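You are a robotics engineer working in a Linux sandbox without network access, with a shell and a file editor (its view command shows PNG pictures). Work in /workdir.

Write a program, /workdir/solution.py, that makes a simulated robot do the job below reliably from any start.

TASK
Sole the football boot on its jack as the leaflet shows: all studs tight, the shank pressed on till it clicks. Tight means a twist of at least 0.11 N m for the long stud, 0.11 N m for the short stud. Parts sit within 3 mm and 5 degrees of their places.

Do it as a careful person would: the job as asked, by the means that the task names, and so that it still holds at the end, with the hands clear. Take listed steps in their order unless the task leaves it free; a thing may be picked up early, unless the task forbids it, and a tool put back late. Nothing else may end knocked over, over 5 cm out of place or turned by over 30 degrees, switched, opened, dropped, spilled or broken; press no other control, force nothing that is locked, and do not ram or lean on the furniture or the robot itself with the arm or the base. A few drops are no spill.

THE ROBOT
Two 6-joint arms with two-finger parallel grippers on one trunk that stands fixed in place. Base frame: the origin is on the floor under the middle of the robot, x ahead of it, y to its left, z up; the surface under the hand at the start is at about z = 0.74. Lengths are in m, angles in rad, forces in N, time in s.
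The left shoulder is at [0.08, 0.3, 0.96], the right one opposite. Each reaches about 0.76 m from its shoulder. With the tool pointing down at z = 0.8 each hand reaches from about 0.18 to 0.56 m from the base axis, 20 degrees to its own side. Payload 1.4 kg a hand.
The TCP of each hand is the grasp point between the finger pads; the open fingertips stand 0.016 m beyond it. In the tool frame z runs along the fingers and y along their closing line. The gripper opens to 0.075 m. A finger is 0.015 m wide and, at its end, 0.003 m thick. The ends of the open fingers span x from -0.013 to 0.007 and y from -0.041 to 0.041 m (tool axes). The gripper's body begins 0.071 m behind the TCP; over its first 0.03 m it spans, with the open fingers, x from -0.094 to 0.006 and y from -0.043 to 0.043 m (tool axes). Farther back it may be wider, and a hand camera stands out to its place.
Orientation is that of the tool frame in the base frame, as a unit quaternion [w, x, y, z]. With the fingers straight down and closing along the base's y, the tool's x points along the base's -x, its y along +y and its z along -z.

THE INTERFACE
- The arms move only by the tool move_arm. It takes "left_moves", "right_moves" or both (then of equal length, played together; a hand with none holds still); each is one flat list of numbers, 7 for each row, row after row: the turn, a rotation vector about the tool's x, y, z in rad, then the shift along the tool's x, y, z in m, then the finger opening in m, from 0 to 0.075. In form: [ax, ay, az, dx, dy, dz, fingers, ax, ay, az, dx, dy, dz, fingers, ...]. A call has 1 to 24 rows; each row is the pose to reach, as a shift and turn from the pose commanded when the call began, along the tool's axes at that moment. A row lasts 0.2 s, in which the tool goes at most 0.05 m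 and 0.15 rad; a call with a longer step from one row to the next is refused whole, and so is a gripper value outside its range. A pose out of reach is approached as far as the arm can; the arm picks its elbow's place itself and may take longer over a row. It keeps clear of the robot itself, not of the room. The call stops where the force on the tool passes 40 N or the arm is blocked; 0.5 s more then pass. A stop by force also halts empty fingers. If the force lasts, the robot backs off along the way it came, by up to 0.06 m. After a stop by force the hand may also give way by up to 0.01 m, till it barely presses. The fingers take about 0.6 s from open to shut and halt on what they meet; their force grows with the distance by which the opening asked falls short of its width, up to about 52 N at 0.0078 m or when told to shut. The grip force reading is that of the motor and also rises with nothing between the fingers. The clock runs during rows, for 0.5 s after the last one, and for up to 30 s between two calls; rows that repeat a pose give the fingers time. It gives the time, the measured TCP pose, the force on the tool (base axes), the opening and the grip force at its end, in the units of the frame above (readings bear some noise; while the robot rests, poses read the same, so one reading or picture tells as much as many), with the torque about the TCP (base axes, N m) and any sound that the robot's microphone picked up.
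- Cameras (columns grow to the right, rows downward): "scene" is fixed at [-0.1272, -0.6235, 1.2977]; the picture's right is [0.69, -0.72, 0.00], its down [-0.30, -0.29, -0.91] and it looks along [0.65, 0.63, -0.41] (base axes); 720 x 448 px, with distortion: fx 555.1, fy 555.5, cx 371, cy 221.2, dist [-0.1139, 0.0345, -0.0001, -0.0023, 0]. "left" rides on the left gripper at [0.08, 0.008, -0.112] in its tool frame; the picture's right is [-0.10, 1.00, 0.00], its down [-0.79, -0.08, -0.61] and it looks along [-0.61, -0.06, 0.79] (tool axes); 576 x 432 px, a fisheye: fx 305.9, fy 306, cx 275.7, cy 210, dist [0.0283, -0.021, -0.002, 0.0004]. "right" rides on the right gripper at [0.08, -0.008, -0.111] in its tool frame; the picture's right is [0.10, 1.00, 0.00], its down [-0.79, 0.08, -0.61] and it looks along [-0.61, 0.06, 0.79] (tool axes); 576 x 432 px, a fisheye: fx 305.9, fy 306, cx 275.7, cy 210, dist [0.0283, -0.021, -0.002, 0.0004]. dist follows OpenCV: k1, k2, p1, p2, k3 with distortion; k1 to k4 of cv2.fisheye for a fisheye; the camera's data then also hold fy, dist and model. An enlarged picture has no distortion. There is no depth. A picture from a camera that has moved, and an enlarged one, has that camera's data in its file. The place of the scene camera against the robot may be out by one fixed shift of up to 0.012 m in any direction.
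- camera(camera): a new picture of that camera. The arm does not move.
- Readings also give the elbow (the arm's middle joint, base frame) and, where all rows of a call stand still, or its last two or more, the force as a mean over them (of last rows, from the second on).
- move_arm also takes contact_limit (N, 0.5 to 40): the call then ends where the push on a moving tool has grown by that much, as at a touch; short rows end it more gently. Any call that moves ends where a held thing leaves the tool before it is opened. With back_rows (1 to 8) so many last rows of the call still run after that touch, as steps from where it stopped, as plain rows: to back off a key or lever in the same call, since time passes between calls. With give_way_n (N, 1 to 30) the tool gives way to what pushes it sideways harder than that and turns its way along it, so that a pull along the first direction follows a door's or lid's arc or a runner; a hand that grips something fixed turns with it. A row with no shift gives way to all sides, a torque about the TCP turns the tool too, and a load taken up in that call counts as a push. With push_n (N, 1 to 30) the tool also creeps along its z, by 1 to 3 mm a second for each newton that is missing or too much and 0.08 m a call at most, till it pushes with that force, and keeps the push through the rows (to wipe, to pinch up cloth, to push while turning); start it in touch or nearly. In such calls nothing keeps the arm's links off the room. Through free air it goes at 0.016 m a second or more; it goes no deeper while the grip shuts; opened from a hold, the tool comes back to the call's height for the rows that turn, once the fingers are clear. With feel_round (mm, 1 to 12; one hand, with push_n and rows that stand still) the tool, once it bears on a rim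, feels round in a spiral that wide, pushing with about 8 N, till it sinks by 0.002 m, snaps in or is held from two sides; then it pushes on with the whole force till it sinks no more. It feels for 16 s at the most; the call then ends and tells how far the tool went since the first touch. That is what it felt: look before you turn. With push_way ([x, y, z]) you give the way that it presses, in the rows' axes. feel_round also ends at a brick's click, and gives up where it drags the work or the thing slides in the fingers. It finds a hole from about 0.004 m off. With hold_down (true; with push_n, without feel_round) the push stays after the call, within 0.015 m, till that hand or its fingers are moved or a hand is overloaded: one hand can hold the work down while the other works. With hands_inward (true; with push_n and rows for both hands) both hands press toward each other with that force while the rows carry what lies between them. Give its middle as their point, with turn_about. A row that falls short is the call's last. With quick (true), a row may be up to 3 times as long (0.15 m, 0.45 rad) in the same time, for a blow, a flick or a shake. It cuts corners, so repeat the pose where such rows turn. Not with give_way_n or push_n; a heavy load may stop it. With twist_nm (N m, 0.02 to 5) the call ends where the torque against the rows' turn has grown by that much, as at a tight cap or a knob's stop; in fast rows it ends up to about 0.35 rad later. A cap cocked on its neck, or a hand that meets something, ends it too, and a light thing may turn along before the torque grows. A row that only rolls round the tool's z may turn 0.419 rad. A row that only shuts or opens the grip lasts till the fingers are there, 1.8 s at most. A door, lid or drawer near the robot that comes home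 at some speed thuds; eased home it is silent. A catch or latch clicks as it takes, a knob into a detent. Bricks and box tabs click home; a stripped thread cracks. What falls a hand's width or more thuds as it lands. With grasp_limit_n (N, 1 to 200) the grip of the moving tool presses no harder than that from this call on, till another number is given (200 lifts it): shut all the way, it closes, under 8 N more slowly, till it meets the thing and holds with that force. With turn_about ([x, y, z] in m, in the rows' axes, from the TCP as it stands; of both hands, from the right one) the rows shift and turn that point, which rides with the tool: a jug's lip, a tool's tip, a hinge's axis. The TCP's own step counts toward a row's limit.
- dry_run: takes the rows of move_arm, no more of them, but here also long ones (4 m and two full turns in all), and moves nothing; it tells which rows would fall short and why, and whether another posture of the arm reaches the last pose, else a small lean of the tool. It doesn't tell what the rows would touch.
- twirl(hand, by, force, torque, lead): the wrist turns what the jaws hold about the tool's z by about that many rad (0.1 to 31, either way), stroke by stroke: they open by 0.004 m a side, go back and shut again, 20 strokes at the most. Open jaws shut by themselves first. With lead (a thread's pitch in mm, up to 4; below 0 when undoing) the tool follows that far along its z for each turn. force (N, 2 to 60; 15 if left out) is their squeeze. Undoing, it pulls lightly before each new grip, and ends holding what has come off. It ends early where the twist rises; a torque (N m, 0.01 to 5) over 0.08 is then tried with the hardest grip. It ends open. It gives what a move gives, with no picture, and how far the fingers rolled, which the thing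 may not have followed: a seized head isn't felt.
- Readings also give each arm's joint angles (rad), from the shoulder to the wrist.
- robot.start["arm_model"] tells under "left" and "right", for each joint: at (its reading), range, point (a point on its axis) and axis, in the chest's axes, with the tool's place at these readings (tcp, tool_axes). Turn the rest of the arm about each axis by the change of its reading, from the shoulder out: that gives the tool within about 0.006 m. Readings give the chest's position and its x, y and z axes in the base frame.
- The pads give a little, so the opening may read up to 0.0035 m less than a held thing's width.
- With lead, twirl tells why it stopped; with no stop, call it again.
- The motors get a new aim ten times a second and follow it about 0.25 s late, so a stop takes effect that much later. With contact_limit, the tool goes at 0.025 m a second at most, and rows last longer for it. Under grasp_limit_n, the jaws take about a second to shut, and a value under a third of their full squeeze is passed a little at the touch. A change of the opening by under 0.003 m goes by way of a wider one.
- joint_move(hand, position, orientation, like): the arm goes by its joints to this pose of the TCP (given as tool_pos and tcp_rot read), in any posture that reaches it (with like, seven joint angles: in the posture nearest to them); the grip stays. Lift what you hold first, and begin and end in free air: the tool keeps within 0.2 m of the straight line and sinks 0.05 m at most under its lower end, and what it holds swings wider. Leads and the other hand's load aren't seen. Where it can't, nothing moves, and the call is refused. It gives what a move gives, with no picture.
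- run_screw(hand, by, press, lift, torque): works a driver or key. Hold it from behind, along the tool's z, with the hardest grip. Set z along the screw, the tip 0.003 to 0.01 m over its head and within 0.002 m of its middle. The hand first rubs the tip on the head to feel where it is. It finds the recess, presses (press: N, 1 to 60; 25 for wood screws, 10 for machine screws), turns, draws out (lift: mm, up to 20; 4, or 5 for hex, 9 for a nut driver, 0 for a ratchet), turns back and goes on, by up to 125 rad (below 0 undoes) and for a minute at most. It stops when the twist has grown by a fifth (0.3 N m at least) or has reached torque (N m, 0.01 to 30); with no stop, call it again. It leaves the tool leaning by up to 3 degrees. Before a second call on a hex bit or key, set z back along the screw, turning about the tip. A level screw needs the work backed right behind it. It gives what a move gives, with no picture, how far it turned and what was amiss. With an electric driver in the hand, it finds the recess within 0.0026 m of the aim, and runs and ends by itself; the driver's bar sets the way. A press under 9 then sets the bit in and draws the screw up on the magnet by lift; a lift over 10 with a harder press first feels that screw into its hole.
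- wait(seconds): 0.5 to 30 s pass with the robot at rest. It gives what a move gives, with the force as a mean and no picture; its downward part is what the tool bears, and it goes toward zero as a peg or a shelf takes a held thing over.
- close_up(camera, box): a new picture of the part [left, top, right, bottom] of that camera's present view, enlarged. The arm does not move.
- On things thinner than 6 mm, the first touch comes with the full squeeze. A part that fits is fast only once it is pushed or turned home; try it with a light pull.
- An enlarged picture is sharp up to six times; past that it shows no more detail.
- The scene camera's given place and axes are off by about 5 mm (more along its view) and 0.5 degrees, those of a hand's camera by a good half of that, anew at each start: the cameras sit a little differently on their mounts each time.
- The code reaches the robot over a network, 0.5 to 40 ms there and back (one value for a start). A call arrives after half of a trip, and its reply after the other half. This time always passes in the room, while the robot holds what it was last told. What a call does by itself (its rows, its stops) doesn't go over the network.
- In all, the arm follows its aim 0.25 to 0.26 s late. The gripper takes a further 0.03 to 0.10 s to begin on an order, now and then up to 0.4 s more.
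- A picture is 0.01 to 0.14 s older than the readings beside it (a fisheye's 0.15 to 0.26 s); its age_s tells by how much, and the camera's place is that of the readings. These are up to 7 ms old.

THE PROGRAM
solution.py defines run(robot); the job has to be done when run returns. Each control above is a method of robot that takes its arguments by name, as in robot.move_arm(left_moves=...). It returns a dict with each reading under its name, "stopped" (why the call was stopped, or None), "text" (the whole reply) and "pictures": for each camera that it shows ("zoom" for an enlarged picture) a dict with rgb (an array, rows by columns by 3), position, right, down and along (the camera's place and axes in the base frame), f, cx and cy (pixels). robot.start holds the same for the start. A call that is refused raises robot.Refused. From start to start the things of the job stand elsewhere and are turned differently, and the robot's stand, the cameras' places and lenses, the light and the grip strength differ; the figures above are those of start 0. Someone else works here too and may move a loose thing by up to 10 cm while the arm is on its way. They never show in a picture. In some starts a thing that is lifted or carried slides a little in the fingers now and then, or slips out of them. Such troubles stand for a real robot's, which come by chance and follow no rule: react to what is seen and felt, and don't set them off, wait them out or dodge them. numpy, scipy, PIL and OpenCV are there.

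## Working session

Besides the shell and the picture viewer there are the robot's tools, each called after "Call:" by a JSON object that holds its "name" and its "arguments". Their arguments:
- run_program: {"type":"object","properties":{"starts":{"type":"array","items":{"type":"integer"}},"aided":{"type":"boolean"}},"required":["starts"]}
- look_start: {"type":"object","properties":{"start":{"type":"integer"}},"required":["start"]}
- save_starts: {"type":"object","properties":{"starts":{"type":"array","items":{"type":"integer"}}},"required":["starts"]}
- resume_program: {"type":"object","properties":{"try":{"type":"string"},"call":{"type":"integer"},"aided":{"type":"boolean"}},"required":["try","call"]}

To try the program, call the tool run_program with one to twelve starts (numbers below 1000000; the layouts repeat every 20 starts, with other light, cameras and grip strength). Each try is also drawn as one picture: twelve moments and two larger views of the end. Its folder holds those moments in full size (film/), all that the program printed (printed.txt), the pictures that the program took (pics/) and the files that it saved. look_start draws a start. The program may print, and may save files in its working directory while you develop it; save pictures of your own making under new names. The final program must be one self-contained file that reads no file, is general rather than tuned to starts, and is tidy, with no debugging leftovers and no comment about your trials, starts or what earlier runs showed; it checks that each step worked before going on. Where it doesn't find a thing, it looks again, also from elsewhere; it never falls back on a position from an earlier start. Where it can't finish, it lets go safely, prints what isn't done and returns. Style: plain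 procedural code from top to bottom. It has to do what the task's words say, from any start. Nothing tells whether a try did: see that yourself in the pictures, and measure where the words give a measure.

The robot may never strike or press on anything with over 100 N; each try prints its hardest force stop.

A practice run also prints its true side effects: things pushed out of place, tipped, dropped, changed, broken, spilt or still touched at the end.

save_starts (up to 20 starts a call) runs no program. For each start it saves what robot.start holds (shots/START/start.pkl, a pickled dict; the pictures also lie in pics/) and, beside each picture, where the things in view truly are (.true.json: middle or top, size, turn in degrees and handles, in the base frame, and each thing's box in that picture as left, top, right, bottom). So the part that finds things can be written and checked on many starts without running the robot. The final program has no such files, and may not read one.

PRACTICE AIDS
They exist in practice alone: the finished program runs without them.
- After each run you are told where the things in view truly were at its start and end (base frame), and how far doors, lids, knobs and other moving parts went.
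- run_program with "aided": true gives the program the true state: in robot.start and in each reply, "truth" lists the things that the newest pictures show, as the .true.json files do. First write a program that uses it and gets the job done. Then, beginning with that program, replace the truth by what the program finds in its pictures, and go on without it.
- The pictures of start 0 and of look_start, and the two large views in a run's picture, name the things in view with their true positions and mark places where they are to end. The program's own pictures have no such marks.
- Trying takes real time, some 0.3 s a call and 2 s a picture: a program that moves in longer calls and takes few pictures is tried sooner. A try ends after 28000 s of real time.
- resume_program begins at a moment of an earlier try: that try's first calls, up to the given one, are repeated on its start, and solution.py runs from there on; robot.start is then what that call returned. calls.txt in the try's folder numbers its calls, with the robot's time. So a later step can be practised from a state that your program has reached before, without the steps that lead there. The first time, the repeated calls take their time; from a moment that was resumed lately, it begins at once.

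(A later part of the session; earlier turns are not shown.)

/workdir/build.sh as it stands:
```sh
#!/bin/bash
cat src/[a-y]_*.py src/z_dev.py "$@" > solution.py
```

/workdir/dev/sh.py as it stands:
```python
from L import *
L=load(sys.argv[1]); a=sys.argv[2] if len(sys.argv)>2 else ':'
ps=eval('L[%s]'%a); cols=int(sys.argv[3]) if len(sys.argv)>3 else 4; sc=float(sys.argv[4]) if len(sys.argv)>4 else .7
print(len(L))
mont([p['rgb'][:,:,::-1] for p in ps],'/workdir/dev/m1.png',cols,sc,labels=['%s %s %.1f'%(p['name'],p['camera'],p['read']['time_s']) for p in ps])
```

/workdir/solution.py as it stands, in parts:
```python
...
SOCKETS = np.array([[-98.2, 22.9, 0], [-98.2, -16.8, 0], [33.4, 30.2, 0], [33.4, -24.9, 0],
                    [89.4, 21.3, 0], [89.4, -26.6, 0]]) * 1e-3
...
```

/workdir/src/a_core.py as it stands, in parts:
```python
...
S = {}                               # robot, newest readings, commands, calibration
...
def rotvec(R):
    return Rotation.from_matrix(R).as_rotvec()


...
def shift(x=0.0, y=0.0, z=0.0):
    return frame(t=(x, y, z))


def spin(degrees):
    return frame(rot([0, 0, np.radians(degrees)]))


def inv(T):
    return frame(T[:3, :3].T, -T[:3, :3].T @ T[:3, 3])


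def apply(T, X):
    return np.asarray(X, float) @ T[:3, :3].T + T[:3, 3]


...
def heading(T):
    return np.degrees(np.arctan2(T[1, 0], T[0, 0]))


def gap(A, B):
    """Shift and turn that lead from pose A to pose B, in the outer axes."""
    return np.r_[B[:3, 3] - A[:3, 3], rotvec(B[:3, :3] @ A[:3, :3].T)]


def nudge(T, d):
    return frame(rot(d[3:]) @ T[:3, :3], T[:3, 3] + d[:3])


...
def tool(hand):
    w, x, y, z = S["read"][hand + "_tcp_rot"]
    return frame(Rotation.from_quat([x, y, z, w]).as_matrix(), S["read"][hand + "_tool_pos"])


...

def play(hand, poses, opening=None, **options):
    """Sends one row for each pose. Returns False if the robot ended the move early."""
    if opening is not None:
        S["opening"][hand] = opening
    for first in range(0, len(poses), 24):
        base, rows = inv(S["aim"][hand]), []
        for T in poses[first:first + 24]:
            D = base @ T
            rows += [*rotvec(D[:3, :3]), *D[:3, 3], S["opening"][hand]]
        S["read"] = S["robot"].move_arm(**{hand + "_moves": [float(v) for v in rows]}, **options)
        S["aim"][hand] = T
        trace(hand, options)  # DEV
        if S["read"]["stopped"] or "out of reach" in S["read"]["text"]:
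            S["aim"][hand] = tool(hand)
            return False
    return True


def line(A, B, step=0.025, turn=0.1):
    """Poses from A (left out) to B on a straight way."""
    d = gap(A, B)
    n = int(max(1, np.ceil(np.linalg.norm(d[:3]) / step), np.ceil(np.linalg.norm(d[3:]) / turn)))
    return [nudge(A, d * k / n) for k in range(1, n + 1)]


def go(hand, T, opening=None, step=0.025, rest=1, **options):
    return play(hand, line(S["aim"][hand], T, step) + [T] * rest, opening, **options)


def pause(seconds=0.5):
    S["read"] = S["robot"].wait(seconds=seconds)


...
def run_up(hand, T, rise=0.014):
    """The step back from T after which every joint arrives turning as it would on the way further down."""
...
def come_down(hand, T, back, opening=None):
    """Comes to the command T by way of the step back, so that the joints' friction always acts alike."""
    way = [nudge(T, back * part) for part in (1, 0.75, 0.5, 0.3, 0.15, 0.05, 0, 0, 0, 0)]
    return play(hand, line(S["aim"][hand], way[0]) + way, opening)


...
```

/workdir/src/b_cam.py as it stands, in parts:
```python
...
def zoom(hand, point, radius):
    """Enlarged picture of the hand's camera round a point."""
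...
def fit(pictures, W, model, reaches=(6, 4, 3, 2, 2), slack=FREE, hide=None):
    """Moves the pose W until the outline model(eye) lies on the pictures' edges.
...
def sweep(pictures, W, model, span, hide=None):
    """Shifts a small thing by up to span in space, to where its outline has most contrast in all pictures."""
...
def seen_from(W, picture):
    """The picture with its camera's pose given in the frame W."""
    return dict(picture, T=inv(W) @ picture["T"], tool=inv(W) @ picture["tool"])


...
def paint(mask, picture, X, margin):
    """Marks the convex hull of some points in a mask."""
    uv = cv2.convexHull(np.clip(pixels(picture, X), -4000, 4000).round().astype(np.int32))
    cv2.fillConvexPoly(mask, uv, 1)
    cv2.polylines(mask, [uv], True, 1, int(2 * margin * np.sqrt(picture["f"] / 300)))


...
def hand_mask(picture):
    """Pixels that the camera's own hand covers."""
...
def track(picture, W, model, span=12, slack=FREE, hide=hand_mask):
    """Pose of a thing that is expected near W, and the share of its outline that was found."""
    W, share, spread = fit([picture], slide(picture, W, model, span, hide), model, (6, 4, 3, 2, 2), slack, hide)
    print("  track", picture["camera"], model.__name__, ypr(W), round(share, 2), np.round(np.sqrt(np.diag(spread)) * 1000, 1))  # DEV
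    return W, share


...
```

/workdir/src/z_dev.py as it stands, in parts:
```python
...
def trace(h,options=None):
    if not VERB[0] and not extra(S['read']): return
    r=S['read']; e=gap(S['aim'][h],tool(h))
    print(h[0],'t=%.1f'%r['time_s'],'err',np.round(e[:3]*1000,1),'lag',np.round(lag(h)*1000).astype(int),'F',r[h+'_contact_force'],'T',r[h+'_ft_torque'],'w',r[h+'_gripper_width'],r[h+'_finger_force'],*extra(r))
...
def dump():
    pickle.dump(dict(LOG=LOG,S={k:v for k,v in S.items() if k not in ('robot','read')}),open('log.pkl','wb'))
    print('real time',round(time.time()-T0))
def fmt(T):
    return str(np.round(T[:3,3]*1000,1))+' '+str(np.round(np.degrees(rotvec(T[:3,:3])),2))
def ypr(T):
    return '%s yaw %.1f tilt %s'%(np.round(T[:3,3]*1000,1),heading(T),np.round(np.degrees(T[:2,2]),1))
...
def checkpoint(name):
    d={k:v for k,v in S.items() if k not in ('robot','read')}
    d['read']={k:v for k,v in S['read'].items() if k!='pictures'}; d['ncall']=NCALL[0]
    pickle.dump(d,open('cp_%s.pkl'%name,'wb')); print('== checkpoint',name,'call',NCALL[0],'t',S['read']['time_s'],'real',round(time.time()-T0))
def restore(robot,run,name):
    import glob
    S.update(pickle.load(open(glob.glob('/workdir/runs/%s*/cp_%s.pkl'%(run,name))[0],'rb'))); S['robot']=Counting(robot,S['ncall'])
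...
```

View /workdir/dev/m1.png

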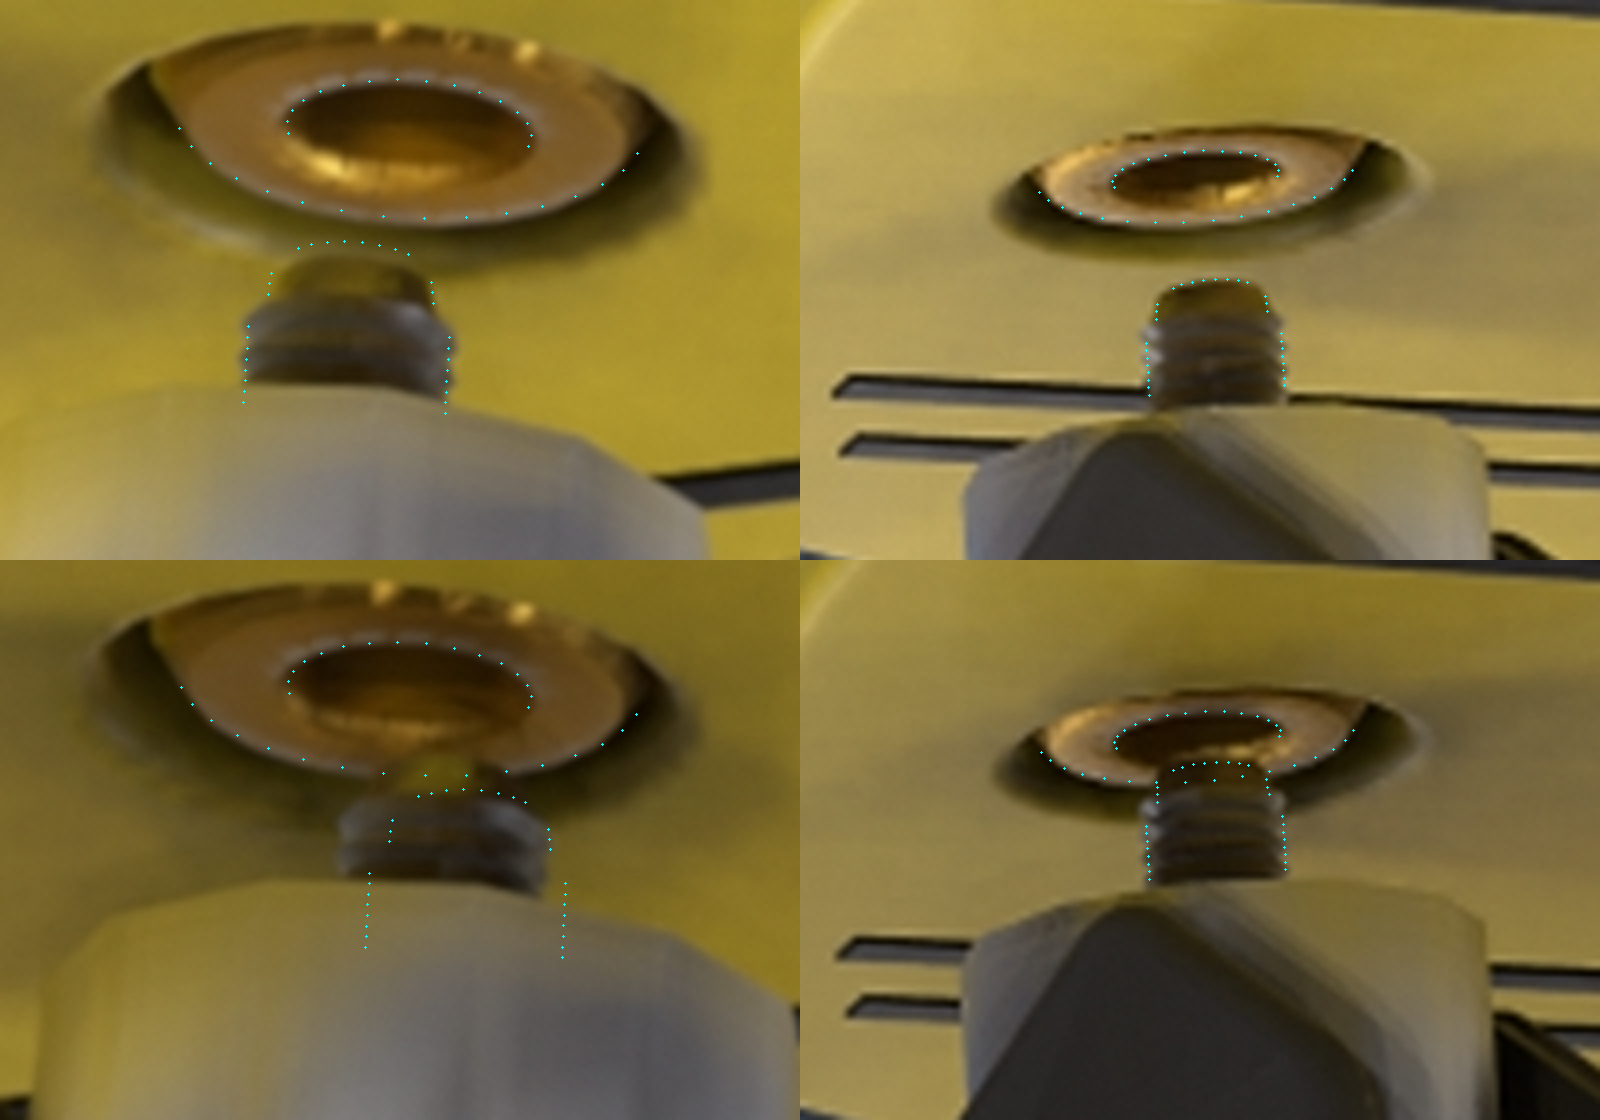

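```bash
cd /workdir; cat > dev/e13h.py <<'E'
NEAR=(.004,.004,.004,.015,.015,.015)
def held_mask(p):
    m=hand_mask(p); paint(m,p,apply(p['tool']@S['G'],[(x,y,z) for x in(-.009,.009) for y in (-.009,.009) for z in (0,.019)]),1); return m
def sock(h,key,k,radius=.04,bore=False,hide=held_mask):
    p=zoom(h,apply(S[key],SOCKETS[k])+[0,0,.004],radius)
    S[key],sh=track(p,S[key],sole_outline,8,NEAR,hide)
    K=S[key]@shift(*SOCKETS[k])
    if bore:
        K2,sh,_=fit([p],K,bore_outline,(4,3,2,1.5),slack=(.001,.001,1e-5,1e-5,1e-5,1e-5)); print('  bore',fmt(inv(K)@K2),sh)
        S['off'+key]=inv(K)@K2
    return seen_from(K@S['off'+key],p)
def where(h,k=5):
    p=sock(h,'W',k); X=p['tool']@S['G']; print(' t=%.1f stud'%S['read']['time_s'],ypr(X),'tip',np.round(apply(X,[0,0,-.006])*1000,2)); return X
def both(h,k=5):
    ps=[sock(h,'W',k,bore=True),sock('left','WL',k,bore=True,hide=hand_mask)]
    X=sweep(ps,ps[0]['tool']@S['G'],spigot_outline,.004)
    X,sh,cov=fit(ps,X,spigot_outline,(3,2,2),slack=(.003,.003,.003,1e-5,1e-5,1e-5)); S['G']=inv(ps[0]['tool'])@X
    print(' both',ypr(X),sh,'G',fmt(S['G'])); return X
E
cat > dev/e13.py <<'E'
def run(robot):
    restore(robot,'017','hover'); h='right'
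    back=run_up(h,tool(h)); print('back',back*1000)
    come_down(h,shift(z=.003)@S['aim'][h],back)
    X=both(h)
    for k in range(2):
        pause(.5); X=where(h)
    X=both(h)
    for k in range(8):
        tip=apply(X,[0,0,-.006])
        if tip[2]<-.0015: break
        come_down(h,shift(*S['W'][:3,:3]@np.r_[-tip[:2]*(1 if k<2 else .7),-tip[2]-.0025 if k==0 else 0])@S['aim'][h],back)
        X=where(h); zoom('left',apply(S['WL'],SOCKETS[5])+[0,0,.004],.025)
    checkpoint('landed')
    for k in range(3):
        go(h,shift(z=-.003)@S['aim'][h],rest=3); where(h); zoom('left',apply(S['WL'],SOCKETS[5])+[0,0,.004],.025)
    checkpoint('in')
    dump()
E
./build.sh dev/e13h.py dev/e13.py
```

```text
(no output)
```

Call:
{"name": "resume_program", "arguments": {"try": "017_start0", "call": 113}}

```text
start 0: the program ran to its end; ended at 131 s after 42 calls; force stops 0; side effects: fb stud2 is still touched; picture: runs/019_start0/film.png
truly, at the start (base frame, m): sole plate middle [0.556, 0.372, 0.761], turned 24.0 degrees; long stud middle [0.414, -0.147, 0.76], turned -93.0 degrees; long stud middle [0.461, -0.2, 0.76], turned -93.0 degrees; short stud middle [0.417, -0.097, 0.758], turned -93.0 degrees; short stud middle [0.411, -0.197, 0.758], turned -93.0 degrees; short stud middle [0.467, -0.1, 0.758], turned -93.0 degrees; short stud middle [0.464, -0.15, 0.758], turned -93.0 degrees; shank middle [0.595, -0.109, 0.744], turned -58.0 degrees; stud holder middle [0.439, -0.149, 0.747], turned -93.0 degrees; plate rest middle [0.552, 0.373, 0.747], turned 24.0 degrees; football boot middle [0.538, 0.087, 0.833], turned -90.0 degrees; leaflet middle [0.788, -0.168, 0.873], turned -91.0 degrees
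truly, at the end (base frame, m): sole plate middle [0.536, 0.086, 0.909], turned -90.0 degrees; long stud middle [0.413, -0.149, 0.76], turned -93.0 degrees; long stud middle [0.461, -0.201, 0.76], turned -92.0 degrees; short stud middle [0.509, -0.003, 0.918], turned -65.0 degrees; short stud middle [0.411, -0.199, 0.758], turned -92.0 degrees; short stud middle [0.466, -0.101, 0.758], turned -93.0 degrees; short stud middle [0.463, -0.151, 0.758], turned -93.0 degrees; shank middle [0.595, -0.109, 0.744], turned -58.0 degrees; football boot middle [0.537, 0.086, 0.833], turned -90.0 degrees; stud holder middle [0.438, -0.15, 0.747], turned -93.0 degrees; leaflet middle [0.788, -0.168, 0.873], turned -91.0 degrees; plate rest middle [0.552, 0.373, 0.747], turned 24.0 degrees
tud [-0.2  0.7  4.9] yaw 150.1 tilt [-0.  -0.2] tip [-0.23  0.72 -1.14]
r t=114.7 err [ 0.6 -0.2  3.9] lag [ 1  8 -1  1  2  6] F [-1.2, -1.0, -0.8] T [0.02, 0.02, 0.03] w 0.016 51.9
  track right sole_outline [535.9  83.5 898.6] yaw -88.4 tilt [0.6 2.2] 0.96 [0.3 0.1 0.1 1.3 0.8 1. ]
 t=114.7 stud [-0.8  0.5  4.9] yaw 150.1 tilt [-0.3 -0.1] tip [-0.75  0.52 -1.14]
r t=117.7 err [0.7 0.3 4. ] lag [ 1 11 -8 11  2 -2] F [-0.5, -0.6, 0.7] T [0.04, 0.06, 0.05] w 0.0159 52.6
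  track right sole_outline [536.2  83.3 898.7] yaw -88.6 tilt [0.7 2.2] 0.96 [0.3 0.1 0.1 1.3 0.8 1. ]
 t=117.7 stud [-1.   0.5  4.9] yaw 150.1 tilt [-0.1 -0.1] tip [-0.96  0.53 -1.12]
r t=120.7 err [0.9 0.9 4. ] lag [1 5 3 1 7 1] F [0.4, -0.4, 0.3] T [0.05, 0.09, 0.05] w 0.0159 52.2
  track right sole_outline [536.4  83.3 898.5] yaw -88.7 tilt [0.6 2.2] 0.95 [0.3 0.1 0.1 1.3 0.7 1. ]
 t=120.7 stud [-0.8  0.4  5.1] yaw 150.4 tilt [0.1 0. ] tip [-0.81  0.4  -0.94]
r t=123.7 err [1.  1.2 3.9] lag [ 2  5  1  4 13  4] F [0.9, -0.2, 1.0] T [0.0, 0.14, 0.02] w 0.0159 52.5
  track right sole_outline [536.1  83.1 898.6] yaw -88.8 tilt [0.6 2.2] 0.95 [0.3 0.1 0.1 1.3 0.8 1. ]
 t=123.7 stud [-0.9  0.5  5. ] yaw 150.8 tilt [0.3 0. ] tip [-0.9   0.47 -0.96]
r t=126.7 err [ 1.  -0.9  4.7] lag [ 5  9 -2  2 10  7] F [-0.5, -0.1, 0.0] T [-0.01, 0.01, 0.02] w 0.0159 52.3
  track right sole_outline [535.7  83.7 898.7] yaw -88.9 tilt [0.7 2.1] 0.96 [0.3 0.1 0.1 1.3 0.8 1. ]
 t=126.7 stud [2.3 0.5 5.7] yaw 150.7 tilt [-0.1 -0.1] tip [ 2.35  0.55 -0.27]
== checkpoint landed call 146 t 126.7 real 111
r t=128.1 err [2.1 0.2 7.3] lag [ 4 10  5  2  9  4] F [1.2, 0.2, 1.5] T [0.03, 0.06, 0.0] w 0.0159 52.1
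  track right sole_outline [535.9  83.5 898.3] yaw -88.9 tilt [0.7 2.2] 0.95 [0.3 0.1 0.1 1.3 0.8 1. ]
 t=128.1 stud [1.3 1.9 5.6] yaw 150.7 tilt [ 0.2 -0.5] tip [ 1.23  1.93 -0.38]
r t=129.5 err [1.7 1.7 9.5] lag [ 3 11 10 -1 16  5] F [0.9, -0.1, 4.2] T [-0.02, 0.14, 0.01] w 0.0159 52.1
  track right sole_outline [536.7  83.  898.1] yaw -88.7 tilt [0.6 2.2] 0.95 [0.3 0.1 0.1 1.3 0.8 1. ]
 t=129.5 stud [-0.8  0.7  5.1] yaw 150.8 tilt [ 0.7 -0.4] tip [-0.88  0.71 -0.89]
r t=130.9 err [ 1.7  1.9 12.3] lag [ 3 14 15 -7 15  2] F [2.8, -0.1, 5.1] T [-0.07, 0.12, 0.04] w 0.0159 51.9
  track right sole_outline [536.4  83.4 898. ] yaw -88.7 tilt [0.7 2.2] 0.95 [0.3 0.1 0.1 1.2 0.7 1. ]
 t=130.9 stud [-1.   0.8  5. ] yaw 150.7 tilt [ 0.8 -0.5] tip [-1.03  0.87 -1.01]
== checkpoint in call 155 t 130.9 real 135
real time 135
```

```bash
cd /workdir; python dev/sh.py 019 -12: 4; cat runs/019*/printed.txt | cut -c1-200 | grep -v track
```

```text
28
back [  5.9730233   -7.42636162  25.39701871  22.01417811 -21.42327315  13.52983379]
r t=100.3 err [ 0.4 -1.   2.9] lag [ 4  8 -5  4  6  3] F [-1.2, -1.8, 0.1] T [0.05, -0.06, 0.03] w 0.0162 51.7
  bore [ 0.2 -0.4 -0. ] [-0. -0.  0.] 0.96875
  bore [-0.2 -0.4 -0. ] [-0.  0. -0.] 1.0
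 both [ 0.9  0.3 10.8] yaw 149.6 tilt [-0.2  0.1] 0.7833333333333333 G [ 9.4  0.7 13. ] [  -0.44 -139.78   -0.5 ]
 t=101.5 stud [ 0.8  0.3 10.7] yaw 149.6 tilt [-0.2  0.1] tip [0.8  0.31 4.73]
 t=102.6 stud [ 0.7  0.3 10.7] yaw 149.6 tilt [-0.2  0.1] tip [0.73 0.3  4.71]
  bore [ 0.1 -0.4 -0. ] [-0. -0.  0.] 1.0
  bore [-0.3 -0.4 -0. ] [-0.  0. -0.] 1.0
 both [ 0.8  0.3 10.8] yaw 149.6 tilt [-0.2  0.1] 0.8166666666666667 G [ 9.4  0.7 12.9] [  -0.44 -139.78   -0.5 ]
r t=105.7 err [ 1.1 -0.4  4.3] lag [ 3  4  7 -6  5  7] F [-0.7, -0.7, 1.1] T [-0.02, -0.07, 0.07] w 0.0162 52.3
 t=105.7 stud [-0.3  0.2  4.9] yaw 150.0 tilt [-0.3 -0.6] tip [-0.23  0.28 -1.12]
r t=108.7 err [ 0.3 -0.6  3.9] lag [ 1  8 -1 -1  2  7] F [-1.1, -0.3, 0.9] T [0.06, -0.1, 0.06] w 0.016 51.8
 t=108.7 stud [-0.2  0.7  4.9] yaw 150.0 tilt [-0.3 -0.2] tip [-0.12  0.73 -1.14]
r t=111.7 err [ 0.2 -0.3  4.1] lag [ 2 12 -8  7  6  3] F [-0.1, 0.1, 1.1] T [-0.03, 0.13, 0.0] w 0.016 51.8
 t=111.7 stud [-0.2  0.7  4.9] yaw 150.1 tilt [-0.  -0.2] tip [-0.23  0.72 -1.14]
r t=114.7 err [ 0.6 -0.2  3.9] lag [ 1  8 -1  1  2  6] F [-1.2, -1.0, -0.8] T [0.02, 0.02, 0.03] w 0.016 51.9
 t=114.7 stud [-0.8  0.5  4.9] yaw 150.1 tilt [-0.3 -0.1] tip [-0.75  0.52 -1.14]
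r t=117.7 err [0.7 0.3 4. ] lag [ 1 11 -8 11  2 -2] F [-0.5, -0.6, 0.7] T [0.04, 0.06, 0.05] w 0.0159 52.6
 t=117.7 stud [-1.   0.5  4.9] yaw 150.1 tilt [-0.1 -0.1] tip [-0.96  0.53 -1.12]
r t=120.7 err [0.9 0.9 4. ] lag [1 5 3 1 7 1] F [0.4, -0.4, 0.3] T [0.05, 0.09, 0.05] w 0.0159 52.2
 t=120.7 stud [-0.8  0.4  5.1] yaw 150.4 tilt [0.1 0. ] tip [-0.81  0.4  -0.94]
r t=123.7 err [1.  1.2 3.9] lag [ 2  5  1  4 13  4] F [0.9, -0.2, 1.0] T [0.0, 0.14, 0.02] w 0.0159 52.5
 t=123.7 stud [-0.9  0.5  5. ] yaw 150.8 tilt [0.3 0. ] tip [-0.9   0.47 -0.96]
r t=126.7 err [ 1.  -0.9  4.7] lag [ 5  9 -2  2 10  7] F [-0.5, -0.1, 0.0] T [-0.01, 0.01, 0.02] w 0.0159 52.3
 t=126.7 stud [2.3 0.5 5.7] yaw 150.7 tilt [-0.1 -0.1] tip [ 2.35  0.55 -0.27]
== checkpoint landed call 146 t 126.7 real 111
r t=128.1 err [2.1 0.2 7.3] lag [ 4 10  5  2  9  4] F [1.2, 0.2, 1.5] T [0.03, 0.06, 0.0] w 0.0159 52.1
 t=128.1 stud [1.3 1.9 5.6] yaw 150.7 tilt [ 0.2 -0.5] tip [ 1.23  1.93 -0.38]
r t=129.5 err [1.7 1.7 9.5] lag [ 3 11 10 -1 16  5] F [0.9, -0.1, 4.2] T [-0.02, 0.14, 0.01] w 0.0159 52.1
 t=129.5 stud [-0.8  0.7  5.1] yaw 150.8 tilt [ 0.7 -0.4] tip [-0.88  0.71 -0.89]
r t=130.9 err [ 1.7  1.9 12.3] lag [ 3 14 15 -7 15  2] F [2.8, -0.1, 5.1] T [-0.07, 0.12, 0.04] w 0.0159 51.9
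 t=130.9 stud [-1.   0.8  5. ] yaw 150.7 tilt [ 0.8 -0.5] tip [-1.03  0.87 -1.01]
== checkpoint in call 155 t 130.9 real 135
real time 135
```

View /workdir/dev/m1.png

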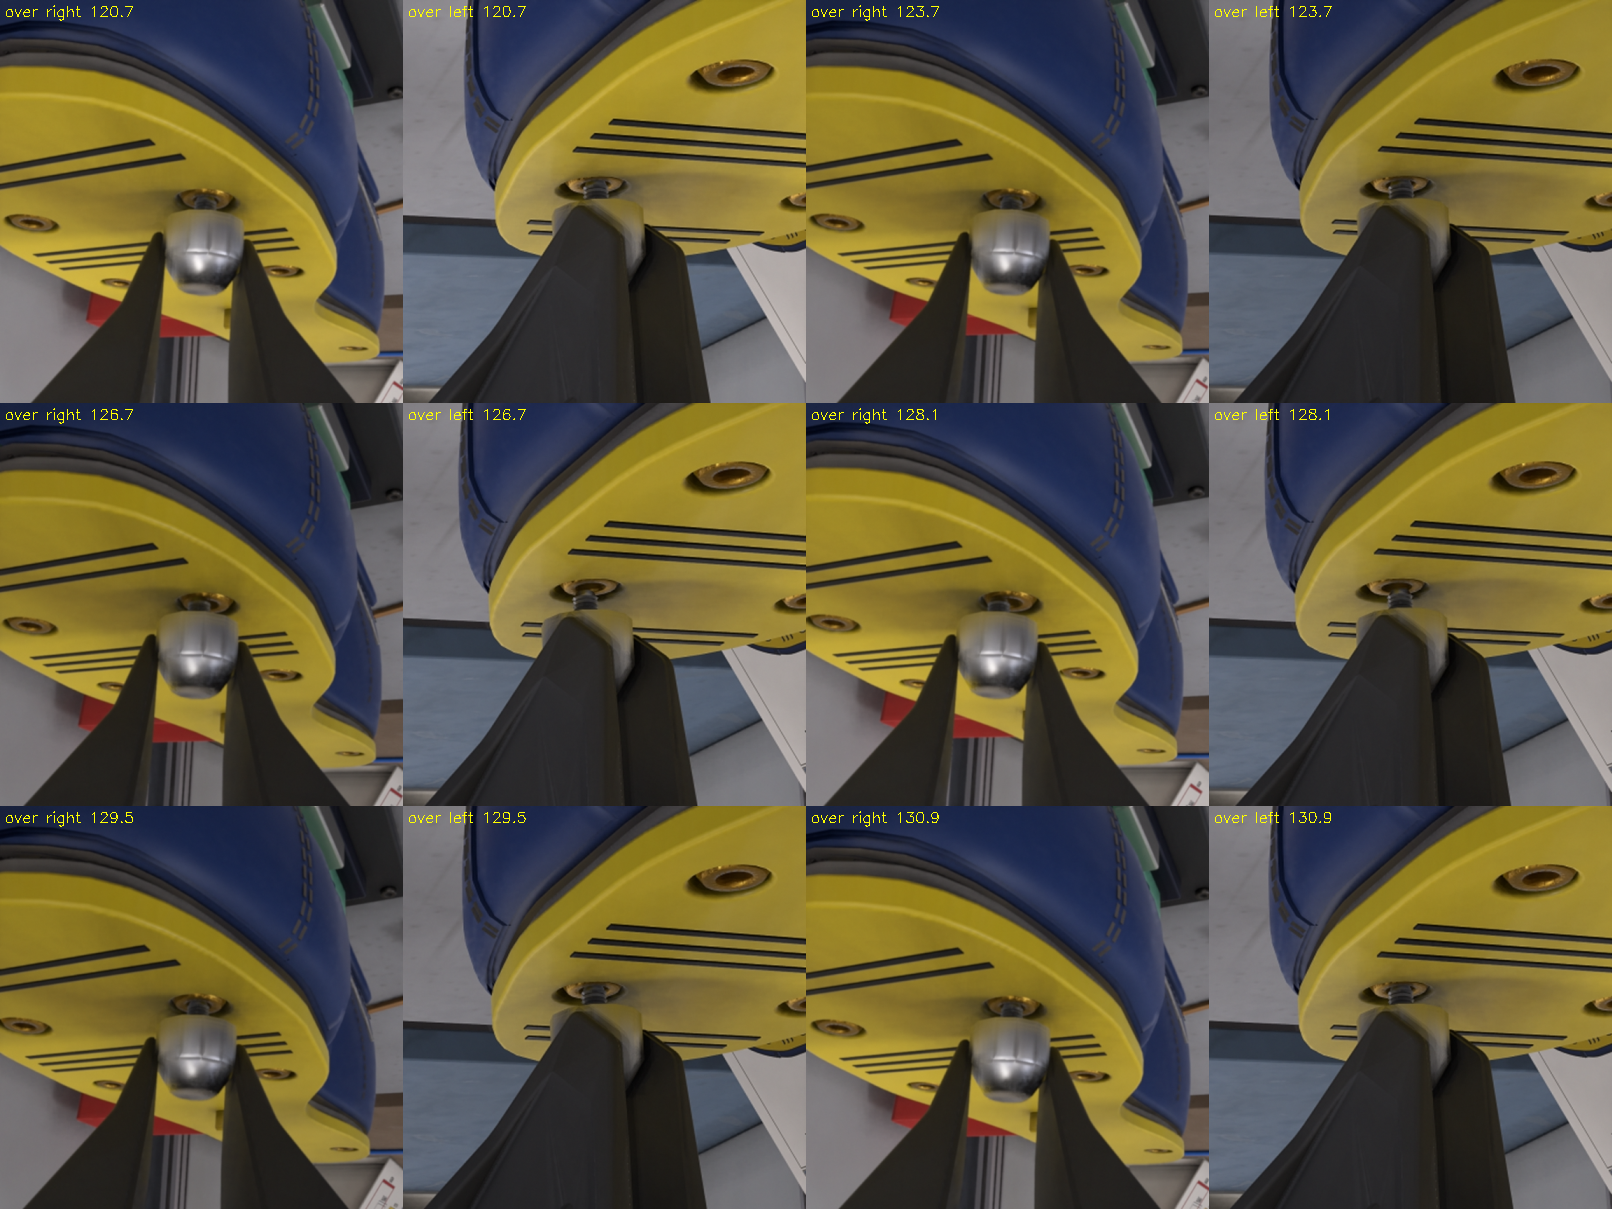

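```bash
cd /workdir; cat runs/012*/printed.txt | cut -c1-200 | grep boot; cat > dev/e14.py <<'E'
def run(robot):
    restore(robot,'019','in'); h='right'
    K=S['W']@shift(*SOCKETS[5])
    def turn(a):
        A=S['aim'][h]; play(h,[K@spin(x)@inv(K)@A for x in np.linspace(0,a,4)[1:]]+[K@spin(a)@inv(K)@A]*2)
    for k in range(4):
        turn(-18); where(h); zoom('left',apply(S['WL'],SOCKETS[5])+[0,0,.004],.025)
    checkpoint('turned')
    play(h,[S['aim'][h]]*4,.03); where(h); zoom('left',apply(S['WL'],SOCKETS[5])+[0,0,.004],.025)
    dump()
E
./build.sh dev/e13h.py dev/e14.py
```

```text
  boot [540.3  83.4 898.7] yaw -88.9 tilt [0.6 1.4] 0.69 | by G [1.3 2.  9.6] | stud [0.5 2.  9.4] yaw 160.0 tilt [-1.4 -0.7] 0.76 tip [0.6 2.1 3.4]
  boot [537.8  86.1 897.5] yaw -88.4 tilt [0.7 1.9] 0.83 | by G [5.5 3.2 6.3] | stud [4.2 3.5 5.8] yaw 159.4 tilt [-0.4 -0.9] 0.65 tip [ 4.2  3.6 -0.2]
  boot [538.8  86.  897.6] yaw -88.6 tilt [0.5 2. ] 0.74 | by G [ 1.  -1.4  5.7] | stud [-0.2 -0.8  5.6] yaw 159.6 tilt [-0.1  0.1] 0.72 tip [-0.1 -0.8 -0.4]
  boot [538.   85.8 897.7] yaw -88.2 tilt [0.7 1.8] 0.74 | by G [ 0.5 -0.8  5.9] | stud [-0.5 -0.5  5.6] yaw 159.2 tilt [-0.2 -0.2] 0.72 tip [-0.5 -0.5 -0.4]
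  boot [538.3  85.7 897.9] yaw -88.3 tilt [0.7 1.8] 0.77 | by G [ 0.8 -0.6  5.7] | stud [ 0.1 -0.1  5.6] yaw 159.4 tilt [-0.3 -0.4] 0.68 tip [ 0.1 -0.1 -0.4]
  boot [538.   85.4 898. ] yaw -88.3 tilt [0.7 1.8] 0.73 | by G [0.3 0.  5.2] | stud [-0.2  0.3  5.1] yaw 159.1 tilt [ 0.2 -0.6] 0.62 tip [-0.2  0.3 -0.9]
  boot [537.9  85.8 898.1] yaw -88.3 tilt [0.8 1.8] 0.74 | by G [ 0.7 -0.3  2.8] | stud [-0.1 -0.   2.7] yaw 159.2 tilt [ 0.1 -0.4] 0.68 tip [-0.1  0.  -3.3]
  boot [537.9  85.6 897.9] yaw -88.3 tilt [0.8 1.9] 0.72 | by G [ 0.4 -0.4  0.7] | stud [-0.1 -0.1  0.6] yaw 159.1 tilt [ 0.1 -0.3] 0.7 tip [-0.1 -0.  -5.4]
  boot [537.8  85.6 897.9] yaw -88.2 tilt [0.8 1.9] 0.73 | by G [ 0.2 -0.2  0.6] | stud [-0.3  0.1  0.5] yaw 159.1 tilt [ 0.2 -0.4] 0.69 tip [-0.3  0.2 -5.5]
  boot [539.1  84.9 895.9] yaw -88.8 tilt [0.7 2.5] 0.66 | by G [-0.3 -0.2  0.7] | stud [-1.4  0.6  0.3] yaw 139.7 tilt [0.8 0.2] 0.61 tip [-1.5  0.6 -5.7]
  boot [538.9  84.3 895.4] yaw -88.6 tilt [0.9 3. ] 0.77 | by G [ 0.  -0.6  0.9] | stud [-1.1  0.5  0.5] yaw 119.7 tilt [ 0.8 -0.2] 0.57 tip [-1.2  0.6 -5.5]
  boot [538.6  83.2 895.7] yaw -88.4 tilt [1.6 3.2] 0.77 | by G [-0.3 -1.4  0.7] | stud [-1.   0.8  0.5] yaw 99.1 tilt [ 0.3 -1.6] 0.62 tip [-1.   0.9 -5.5]
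  boot [538.3  82.  897.1] yaw -88.6 tilt [2.1 3.5] 0.83 | by G [-0.4 -0.9  0.4] | stud [-0.7  1.   0.3] yaw 80.1 tilt [-0.3 -1.5] 0.74 tip [-0.7  1.1 -5.7]
```

Call:
{"name": "resume_program", "arguments": {"try": "019_start0", "call": 155}}

```text
start 0: the program ran to its end; ended at 139 s after 15 calls; force stops 0; side effects: none; picture: runs/020_start0/film.png
truly, at the start (base frame, m): sole plate middle [0.556, 0.372, 0.761], turned 24.0 degrees; long stud middle [0.414, -0.147, 0.76], turned -93.0 degrees; long stud middle [0.461, -0.2, 0.76], turned -93.0 degrees; short stud middle [0.417, -0.097, 0.758], turned -93.0 degrees; short stud middle [0.411, -0.197, 0.758], turned -93.0 degrees; short stud middle [0.467, -0.1, 0.758], turned -93.0 degrees; short stud middle [0.464, -0.15, 0.758], turned -93.0 degrees; shank middle [0.595, -0.109, 0.744], turned -58.0 degrees; stud holder middle [0.439, -0.149, 0.747], turned -93.0 degrees; plate rest middle [0.552, 0.373, 0.747], turned 24.0 degrees; football boot middle [0.538, 0.087, 0.833], turned -90.0 degrees; leaflet middle [0.788, -0.168, 0.873], turned -91.0 degrees
truly, at the end (base frame, m): sole plate middle [0.537, 0.086, 0.909], turned -90.0 degrees; long stud middle [0.413, -0.149, 0.76], turned -93.0 degrees; long stud middle [0.461, -0.201, 0.76], turned -92.0 degrees; short stud middle [0.509, -0.003, 0.918], turned -137.0 degrees; short stud middle [0.411, -0.199, 0.758], turned -92.0 degrees; short stud middle [0.466, -0.101, 0.758], turned -93.0 degrees; short stud middle [0.463, -0.151, 0.758], turned -93.0 degrees; shank middle [0.595, -0.109, 0.744], turned -58.0 degrees; football boot middle [0.537, 0.086, 0.833], turned -90.0 degrees; stud holder middle [0.438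, -0.15, 0.747], turned -93.0 degrees; leaflet middle [0.788, -0.168, 0.873], turned -91.0 degrees; plate rest middle [0.552, 0.373, 0.747], turned 24.0 degrees
r t=132.5 err [ 2.3  0.8 12.3] lag [ 3 16 13 -7  7  6] F [0.8, 0.6, 4.1] T [-0.1, -0.01, 0.05] w 0.016 52.1
  track right sole_outline [537.4  82.9 896.9] yaw -88.9 tilt [0.9 2.6] 0.95 [0.2 0.2 0.1 1.2 0.9 1.8]
 t=132.5 stud [-0.8  0.7  5.2] yaw 132.8 tilt [ 0.7 -0.7] tip [-0.9   0.75 -0.84]
r t=134.2 err [ 2.  -0.6 12.3] lag [ 3 19  9 -7  4 18] F [0.6, 0.4, 2.8] T [-0.16, 0.06, 0.05] w 0.016 52.1
  track right sole_outline [537.4  81.7 896.3] yaw -88.9 tilt [1.1 3. ] 0.92 [0.1 0.3 0.1 1.3 1.3 2.7]
 t=134.2 stud [-1.   0.8  5.1] yaw 115.2 tilt [ 0.8 -1.1] tip [-1.08  0.87 -0.85]
r t=135.8 err [ 1.4 -1.5 13.3] lag [ 0 29 -8  9 -6 26] F [-1.8, -3.1, 1.0] T [-0.13, 0.07, 0.07] w 0.016 52.3
  track right sole_outline [537.2  81.2 896.8] yaw -89.0 tilt [1.4 3.3] 0.97 [0.1 0.3 0.1 1.3 1.4 2.2]
 t=135.8 stud [-1.2  1.   5. ] yaw 97.4 tilt [ 0.8 -1.7] tip [-1.27  1.22 -0.96]
r t=137.4 err [ 1.2 -2.6 14.5] lag [ -1  25   3  -4 -18  27] F [-2.5, -3.0, 2.8] T [-0.02, -0.11, 0.08] w 0.016 52.2
  track right sole_outline [537.   80.2 897.8] yaw -88.9 tilt [1.7 3.5] 0.96 [0.  0.3 0.2 1.4 1.4 1.9]
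 t=137.4 stud [-1.3  1.1  5.1] yaw 79.2 tilt [ 0.6 -1.9] tip [-1.38  1.32 -0.9 ]
== checkpoint turned call 167 t 137.4 real 113
r t=138.8 err [ 0.8 -0.2 12.2] lag [-1 23  1  0 -6 12] F [-1.0, -1.0, 0.4] T [-0.02, 0.02, 0.0] w 0.0298 0.0
  track right sole_outline [537.   80.3 897.9] yaw -88.8 tilt [1.6 3.6] 0.94 [0.1 0.3 0.2 1.8 1.5 2.2]
 t=138.8 stud [-4.2  0.6  2.6] yaw 78.7 tilt [ 1.8 -1.6] tip [-4.41  0.77 -3.41]
real time 119
```

```bash
cd /workdir; python dev/sh.py 020 -12: 4; cat runs/020*/printed.txt | cut -c1-200 
```

```text
10
r t=132.5 err [ 2.3  0.8 12.3] lag [ 3 16 13 -7  7  6] F [0.8, 0.6, 4.1] T [-0.1, -0.01, 0.05] w 0.016 52.1
  track right sole_outline [537.4  82.9 896.9] yaw -88.9 tilt [0.9 2.6] 0.95 [0.2 0.2 0.1 1.2 0.9 1.8]
 t=132.5 stud [-0.8  0.7  5.2] yaw 132.8 tilt [ 0.7 -0.7] tip [-0.9   0.75 -0.84]
r t=134.2 err [ 2.  -0.6 12.3] lag [ 3 19  9 -7  4 18] F [0.6, 0.4, 2.8] T [-0.16, 0.06, 0.05] w 0.016 52.1
  track right sole_outline [537.4  81.7 896.3] yaw -88.9 tilt [1.1 3. ] 0.92 [0.1 0.3 0.1 1.3 1.3 2.7]
 t=134.2 stud [-1.   0.8  5.1] yaw 115.2 tilt [ 0.8 -1.1] tip [-1.08  0.87 -0.85]
r t=135.8 err [ 1.4 -1.5 13.3] lag [ 0 29 -8  9 -6 26] F [-1.8, -3.1, 1.0] T [-0.13, 0.07, 0.07] w 0.016 52.3
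  track right sole_outline [537.2  81.2 896.8] yaw -89.0 tilt [1.4 3.3] 0.97 [0.1 0.3 0.1 1.3 1.4 2.2]
 t=135.8 stud [-1.2  1.   5. ] yaw 97.4 tilt [ 0.8 -1.7] tip [-1.27  1.22 -0.96]
r t=137.4 err [ 1.2 -2.6 14.5] lag [ -1  25   3  -4 -18  27] F [-2.5, -3.0, 2.8] T [-0.02, -0.11, 0.08] w 0.016 52.2
  track right sole_outline [537.   80.2 897.8] yaw -88.9 tilt [1.7 3.5] 0.96 [0.  0.3 0.2 1.4 1.4 1.9]
 t=137.4 stud [-1.3  1.1  5.1] yaw 79.2 tilt [ 0.6 -1.9] tip [-1.38  1.32 -0.9 ]
== checkpoint turned call 167 t 137.4 real 113
r t=138.8 err [ 0.8 -0.2 12.2] lag [-1 23  1  0 -6 12] F [-1.0, -1.0, 0.4] T [-0.02, 0.02, 0.0] w 0.0298 0.0
  track right sole_outline [537.   80.3 897.9] yaw -88.8 tilt [1.6 3.6] 0.94 [0.1 0.3 0.2 1.8 1.5 2.2]
 t=138.8 stud [-4.2  0.6  2.6] yaw 78.7 tilt [ 1.8 -1.6] tip [-4.41  0.77 -3.41]
real time 119
```

View /workdir/dev/m1.png

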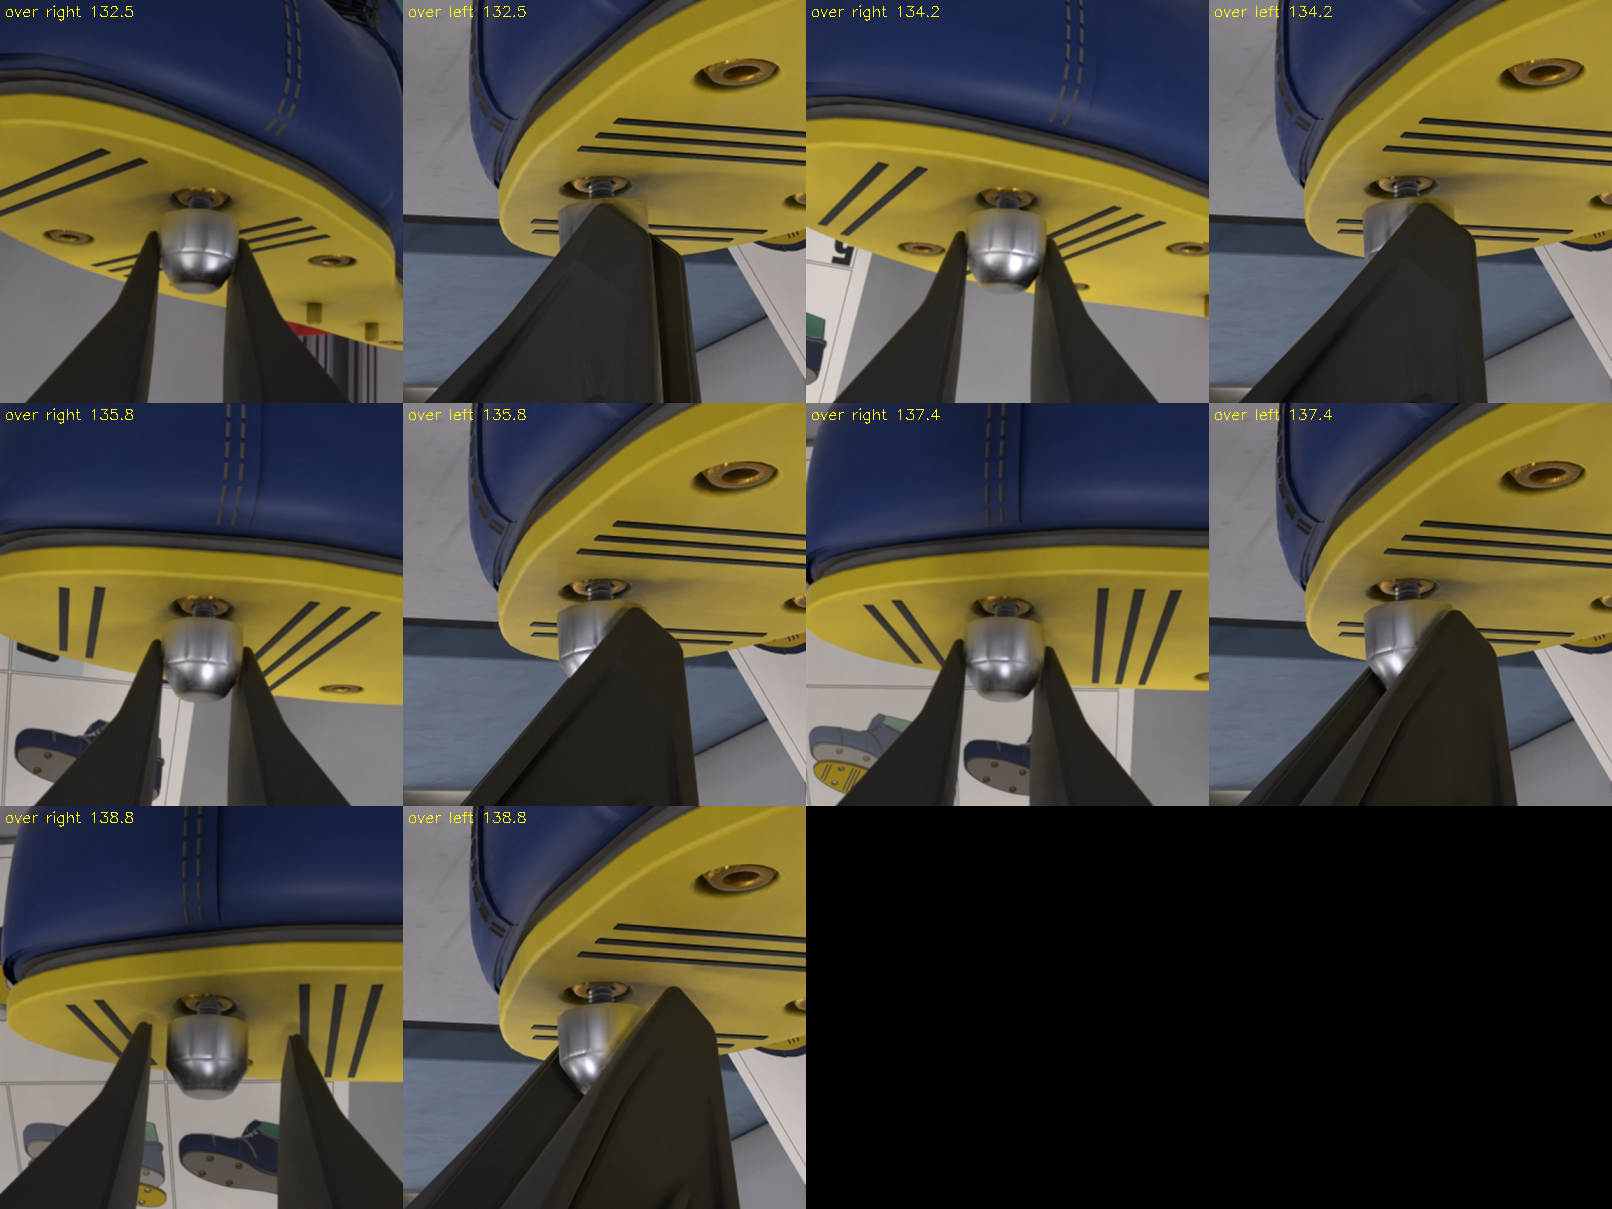

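```bash
cd /workdir; python - <<'E'
s=open('src/a_core.py').read()
a=s.index('def play('); b=s.index('def line(')
s=s[:a]+'''def play(hand, poses, opening=None, **options):
    """Sends a row for each pose, with one finger opening or one for each. False if the robot ended the move early."""
    openings = np.broadcast_to(S["opening"][hand] if opening is None else opening, len(poses))
    for first in range(0, len(poses), 24):
        base, rows = inv(S["aim"][hand]), []
        for T, fingers in zip(poses[first:first + 24], openings[first:]):
            D = base @ T
            rows += [*rotvec(D[:3, :3]), *D[:3, 3], fingers]
        S["read"] = S["robot"].move_arm(**{hand + "_moves": [float(v) for v in rows]}, **options)
        S["aim"][hand], S["opening"][hand] = T, fingers
        trace(hand, options)  # DEV
        if S["read"]["stopped"] or "out of reach" in S["read"]["text"]:
            S["aim"][hand] = tool(hand)
            return False
    return True


'''+s[b:]
open('src/a_core.py','w').write(s)
E
cat > dev/e15.py <<'E'
def run(robot):
    restore(robot,'020','turned'); h='right'
    K=S['W']@shift(*SOCKETS[5]); G=S['G'].copy()
    A0=S['aim'][h]; y0=heading(A0@G); print('y0',y0)
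    hi,lo=165,75
    base=K@shift(z=.005)@spin(y0-heading(K))@inv(G)
    def nominal(y): return K@spin(y-79)@inv(K)@base
    cA=np.zeros(6); cB=gap(nominal(79),A0); cB[2]+=.008; cA[2]=cB[2]
    def path(a,b,n): return [nudge(nominal(y),cB+(cA-cB)*(y-lo)/(hi-lo)) for y in np.linspace(a,b,n+1)[1:]]
    def see(y,z):
        p=sock(h,'W',5,hide=hand_mask); X=p['tool']@G; print('  hand',ypr(X))
        want=shift(z=z)@spin(y)
        d=gap(X,want); return np.r_[S['W'][:3,:3]@d[:3],S['W'][:3,:3]@d[3:]]
    play(h,[A0]*2,.034)
    z=.005
    for k in range(10):
        P=path(lo,hi,12); play(h,P+P[-1:]*2,.034)
        d=see(hi,z); cA+=d*(1 if k==0 else .7)
        if k==0:
            P=path(lo,hi,12); play(h,P[-2:-5:-1]+P[-3:]+P[-1:]*2,.034); cA+=see(hi,z)*.7
        A=S['aim'][h]; P=path(hi,lo,12)
        play(h,[A]*2+P+P[-1:],0.0)
        where(h)
        zoom('left',apply(S['WL'],SOCKETS[5])+[0,0,.004],.025)
        play(h,P[-1:]*3,.034)
        cB+=.7*see(lo,z)
        print(k,np.round(cA*1000),np.round(cB*1000))
    S.update(cA=cA,cB=cB,base=base,K=K)
    checkpoint('ten')
    dump()
E
./build.sh dev/e13h.py dev/e15.py
```

```text
(no output)
```

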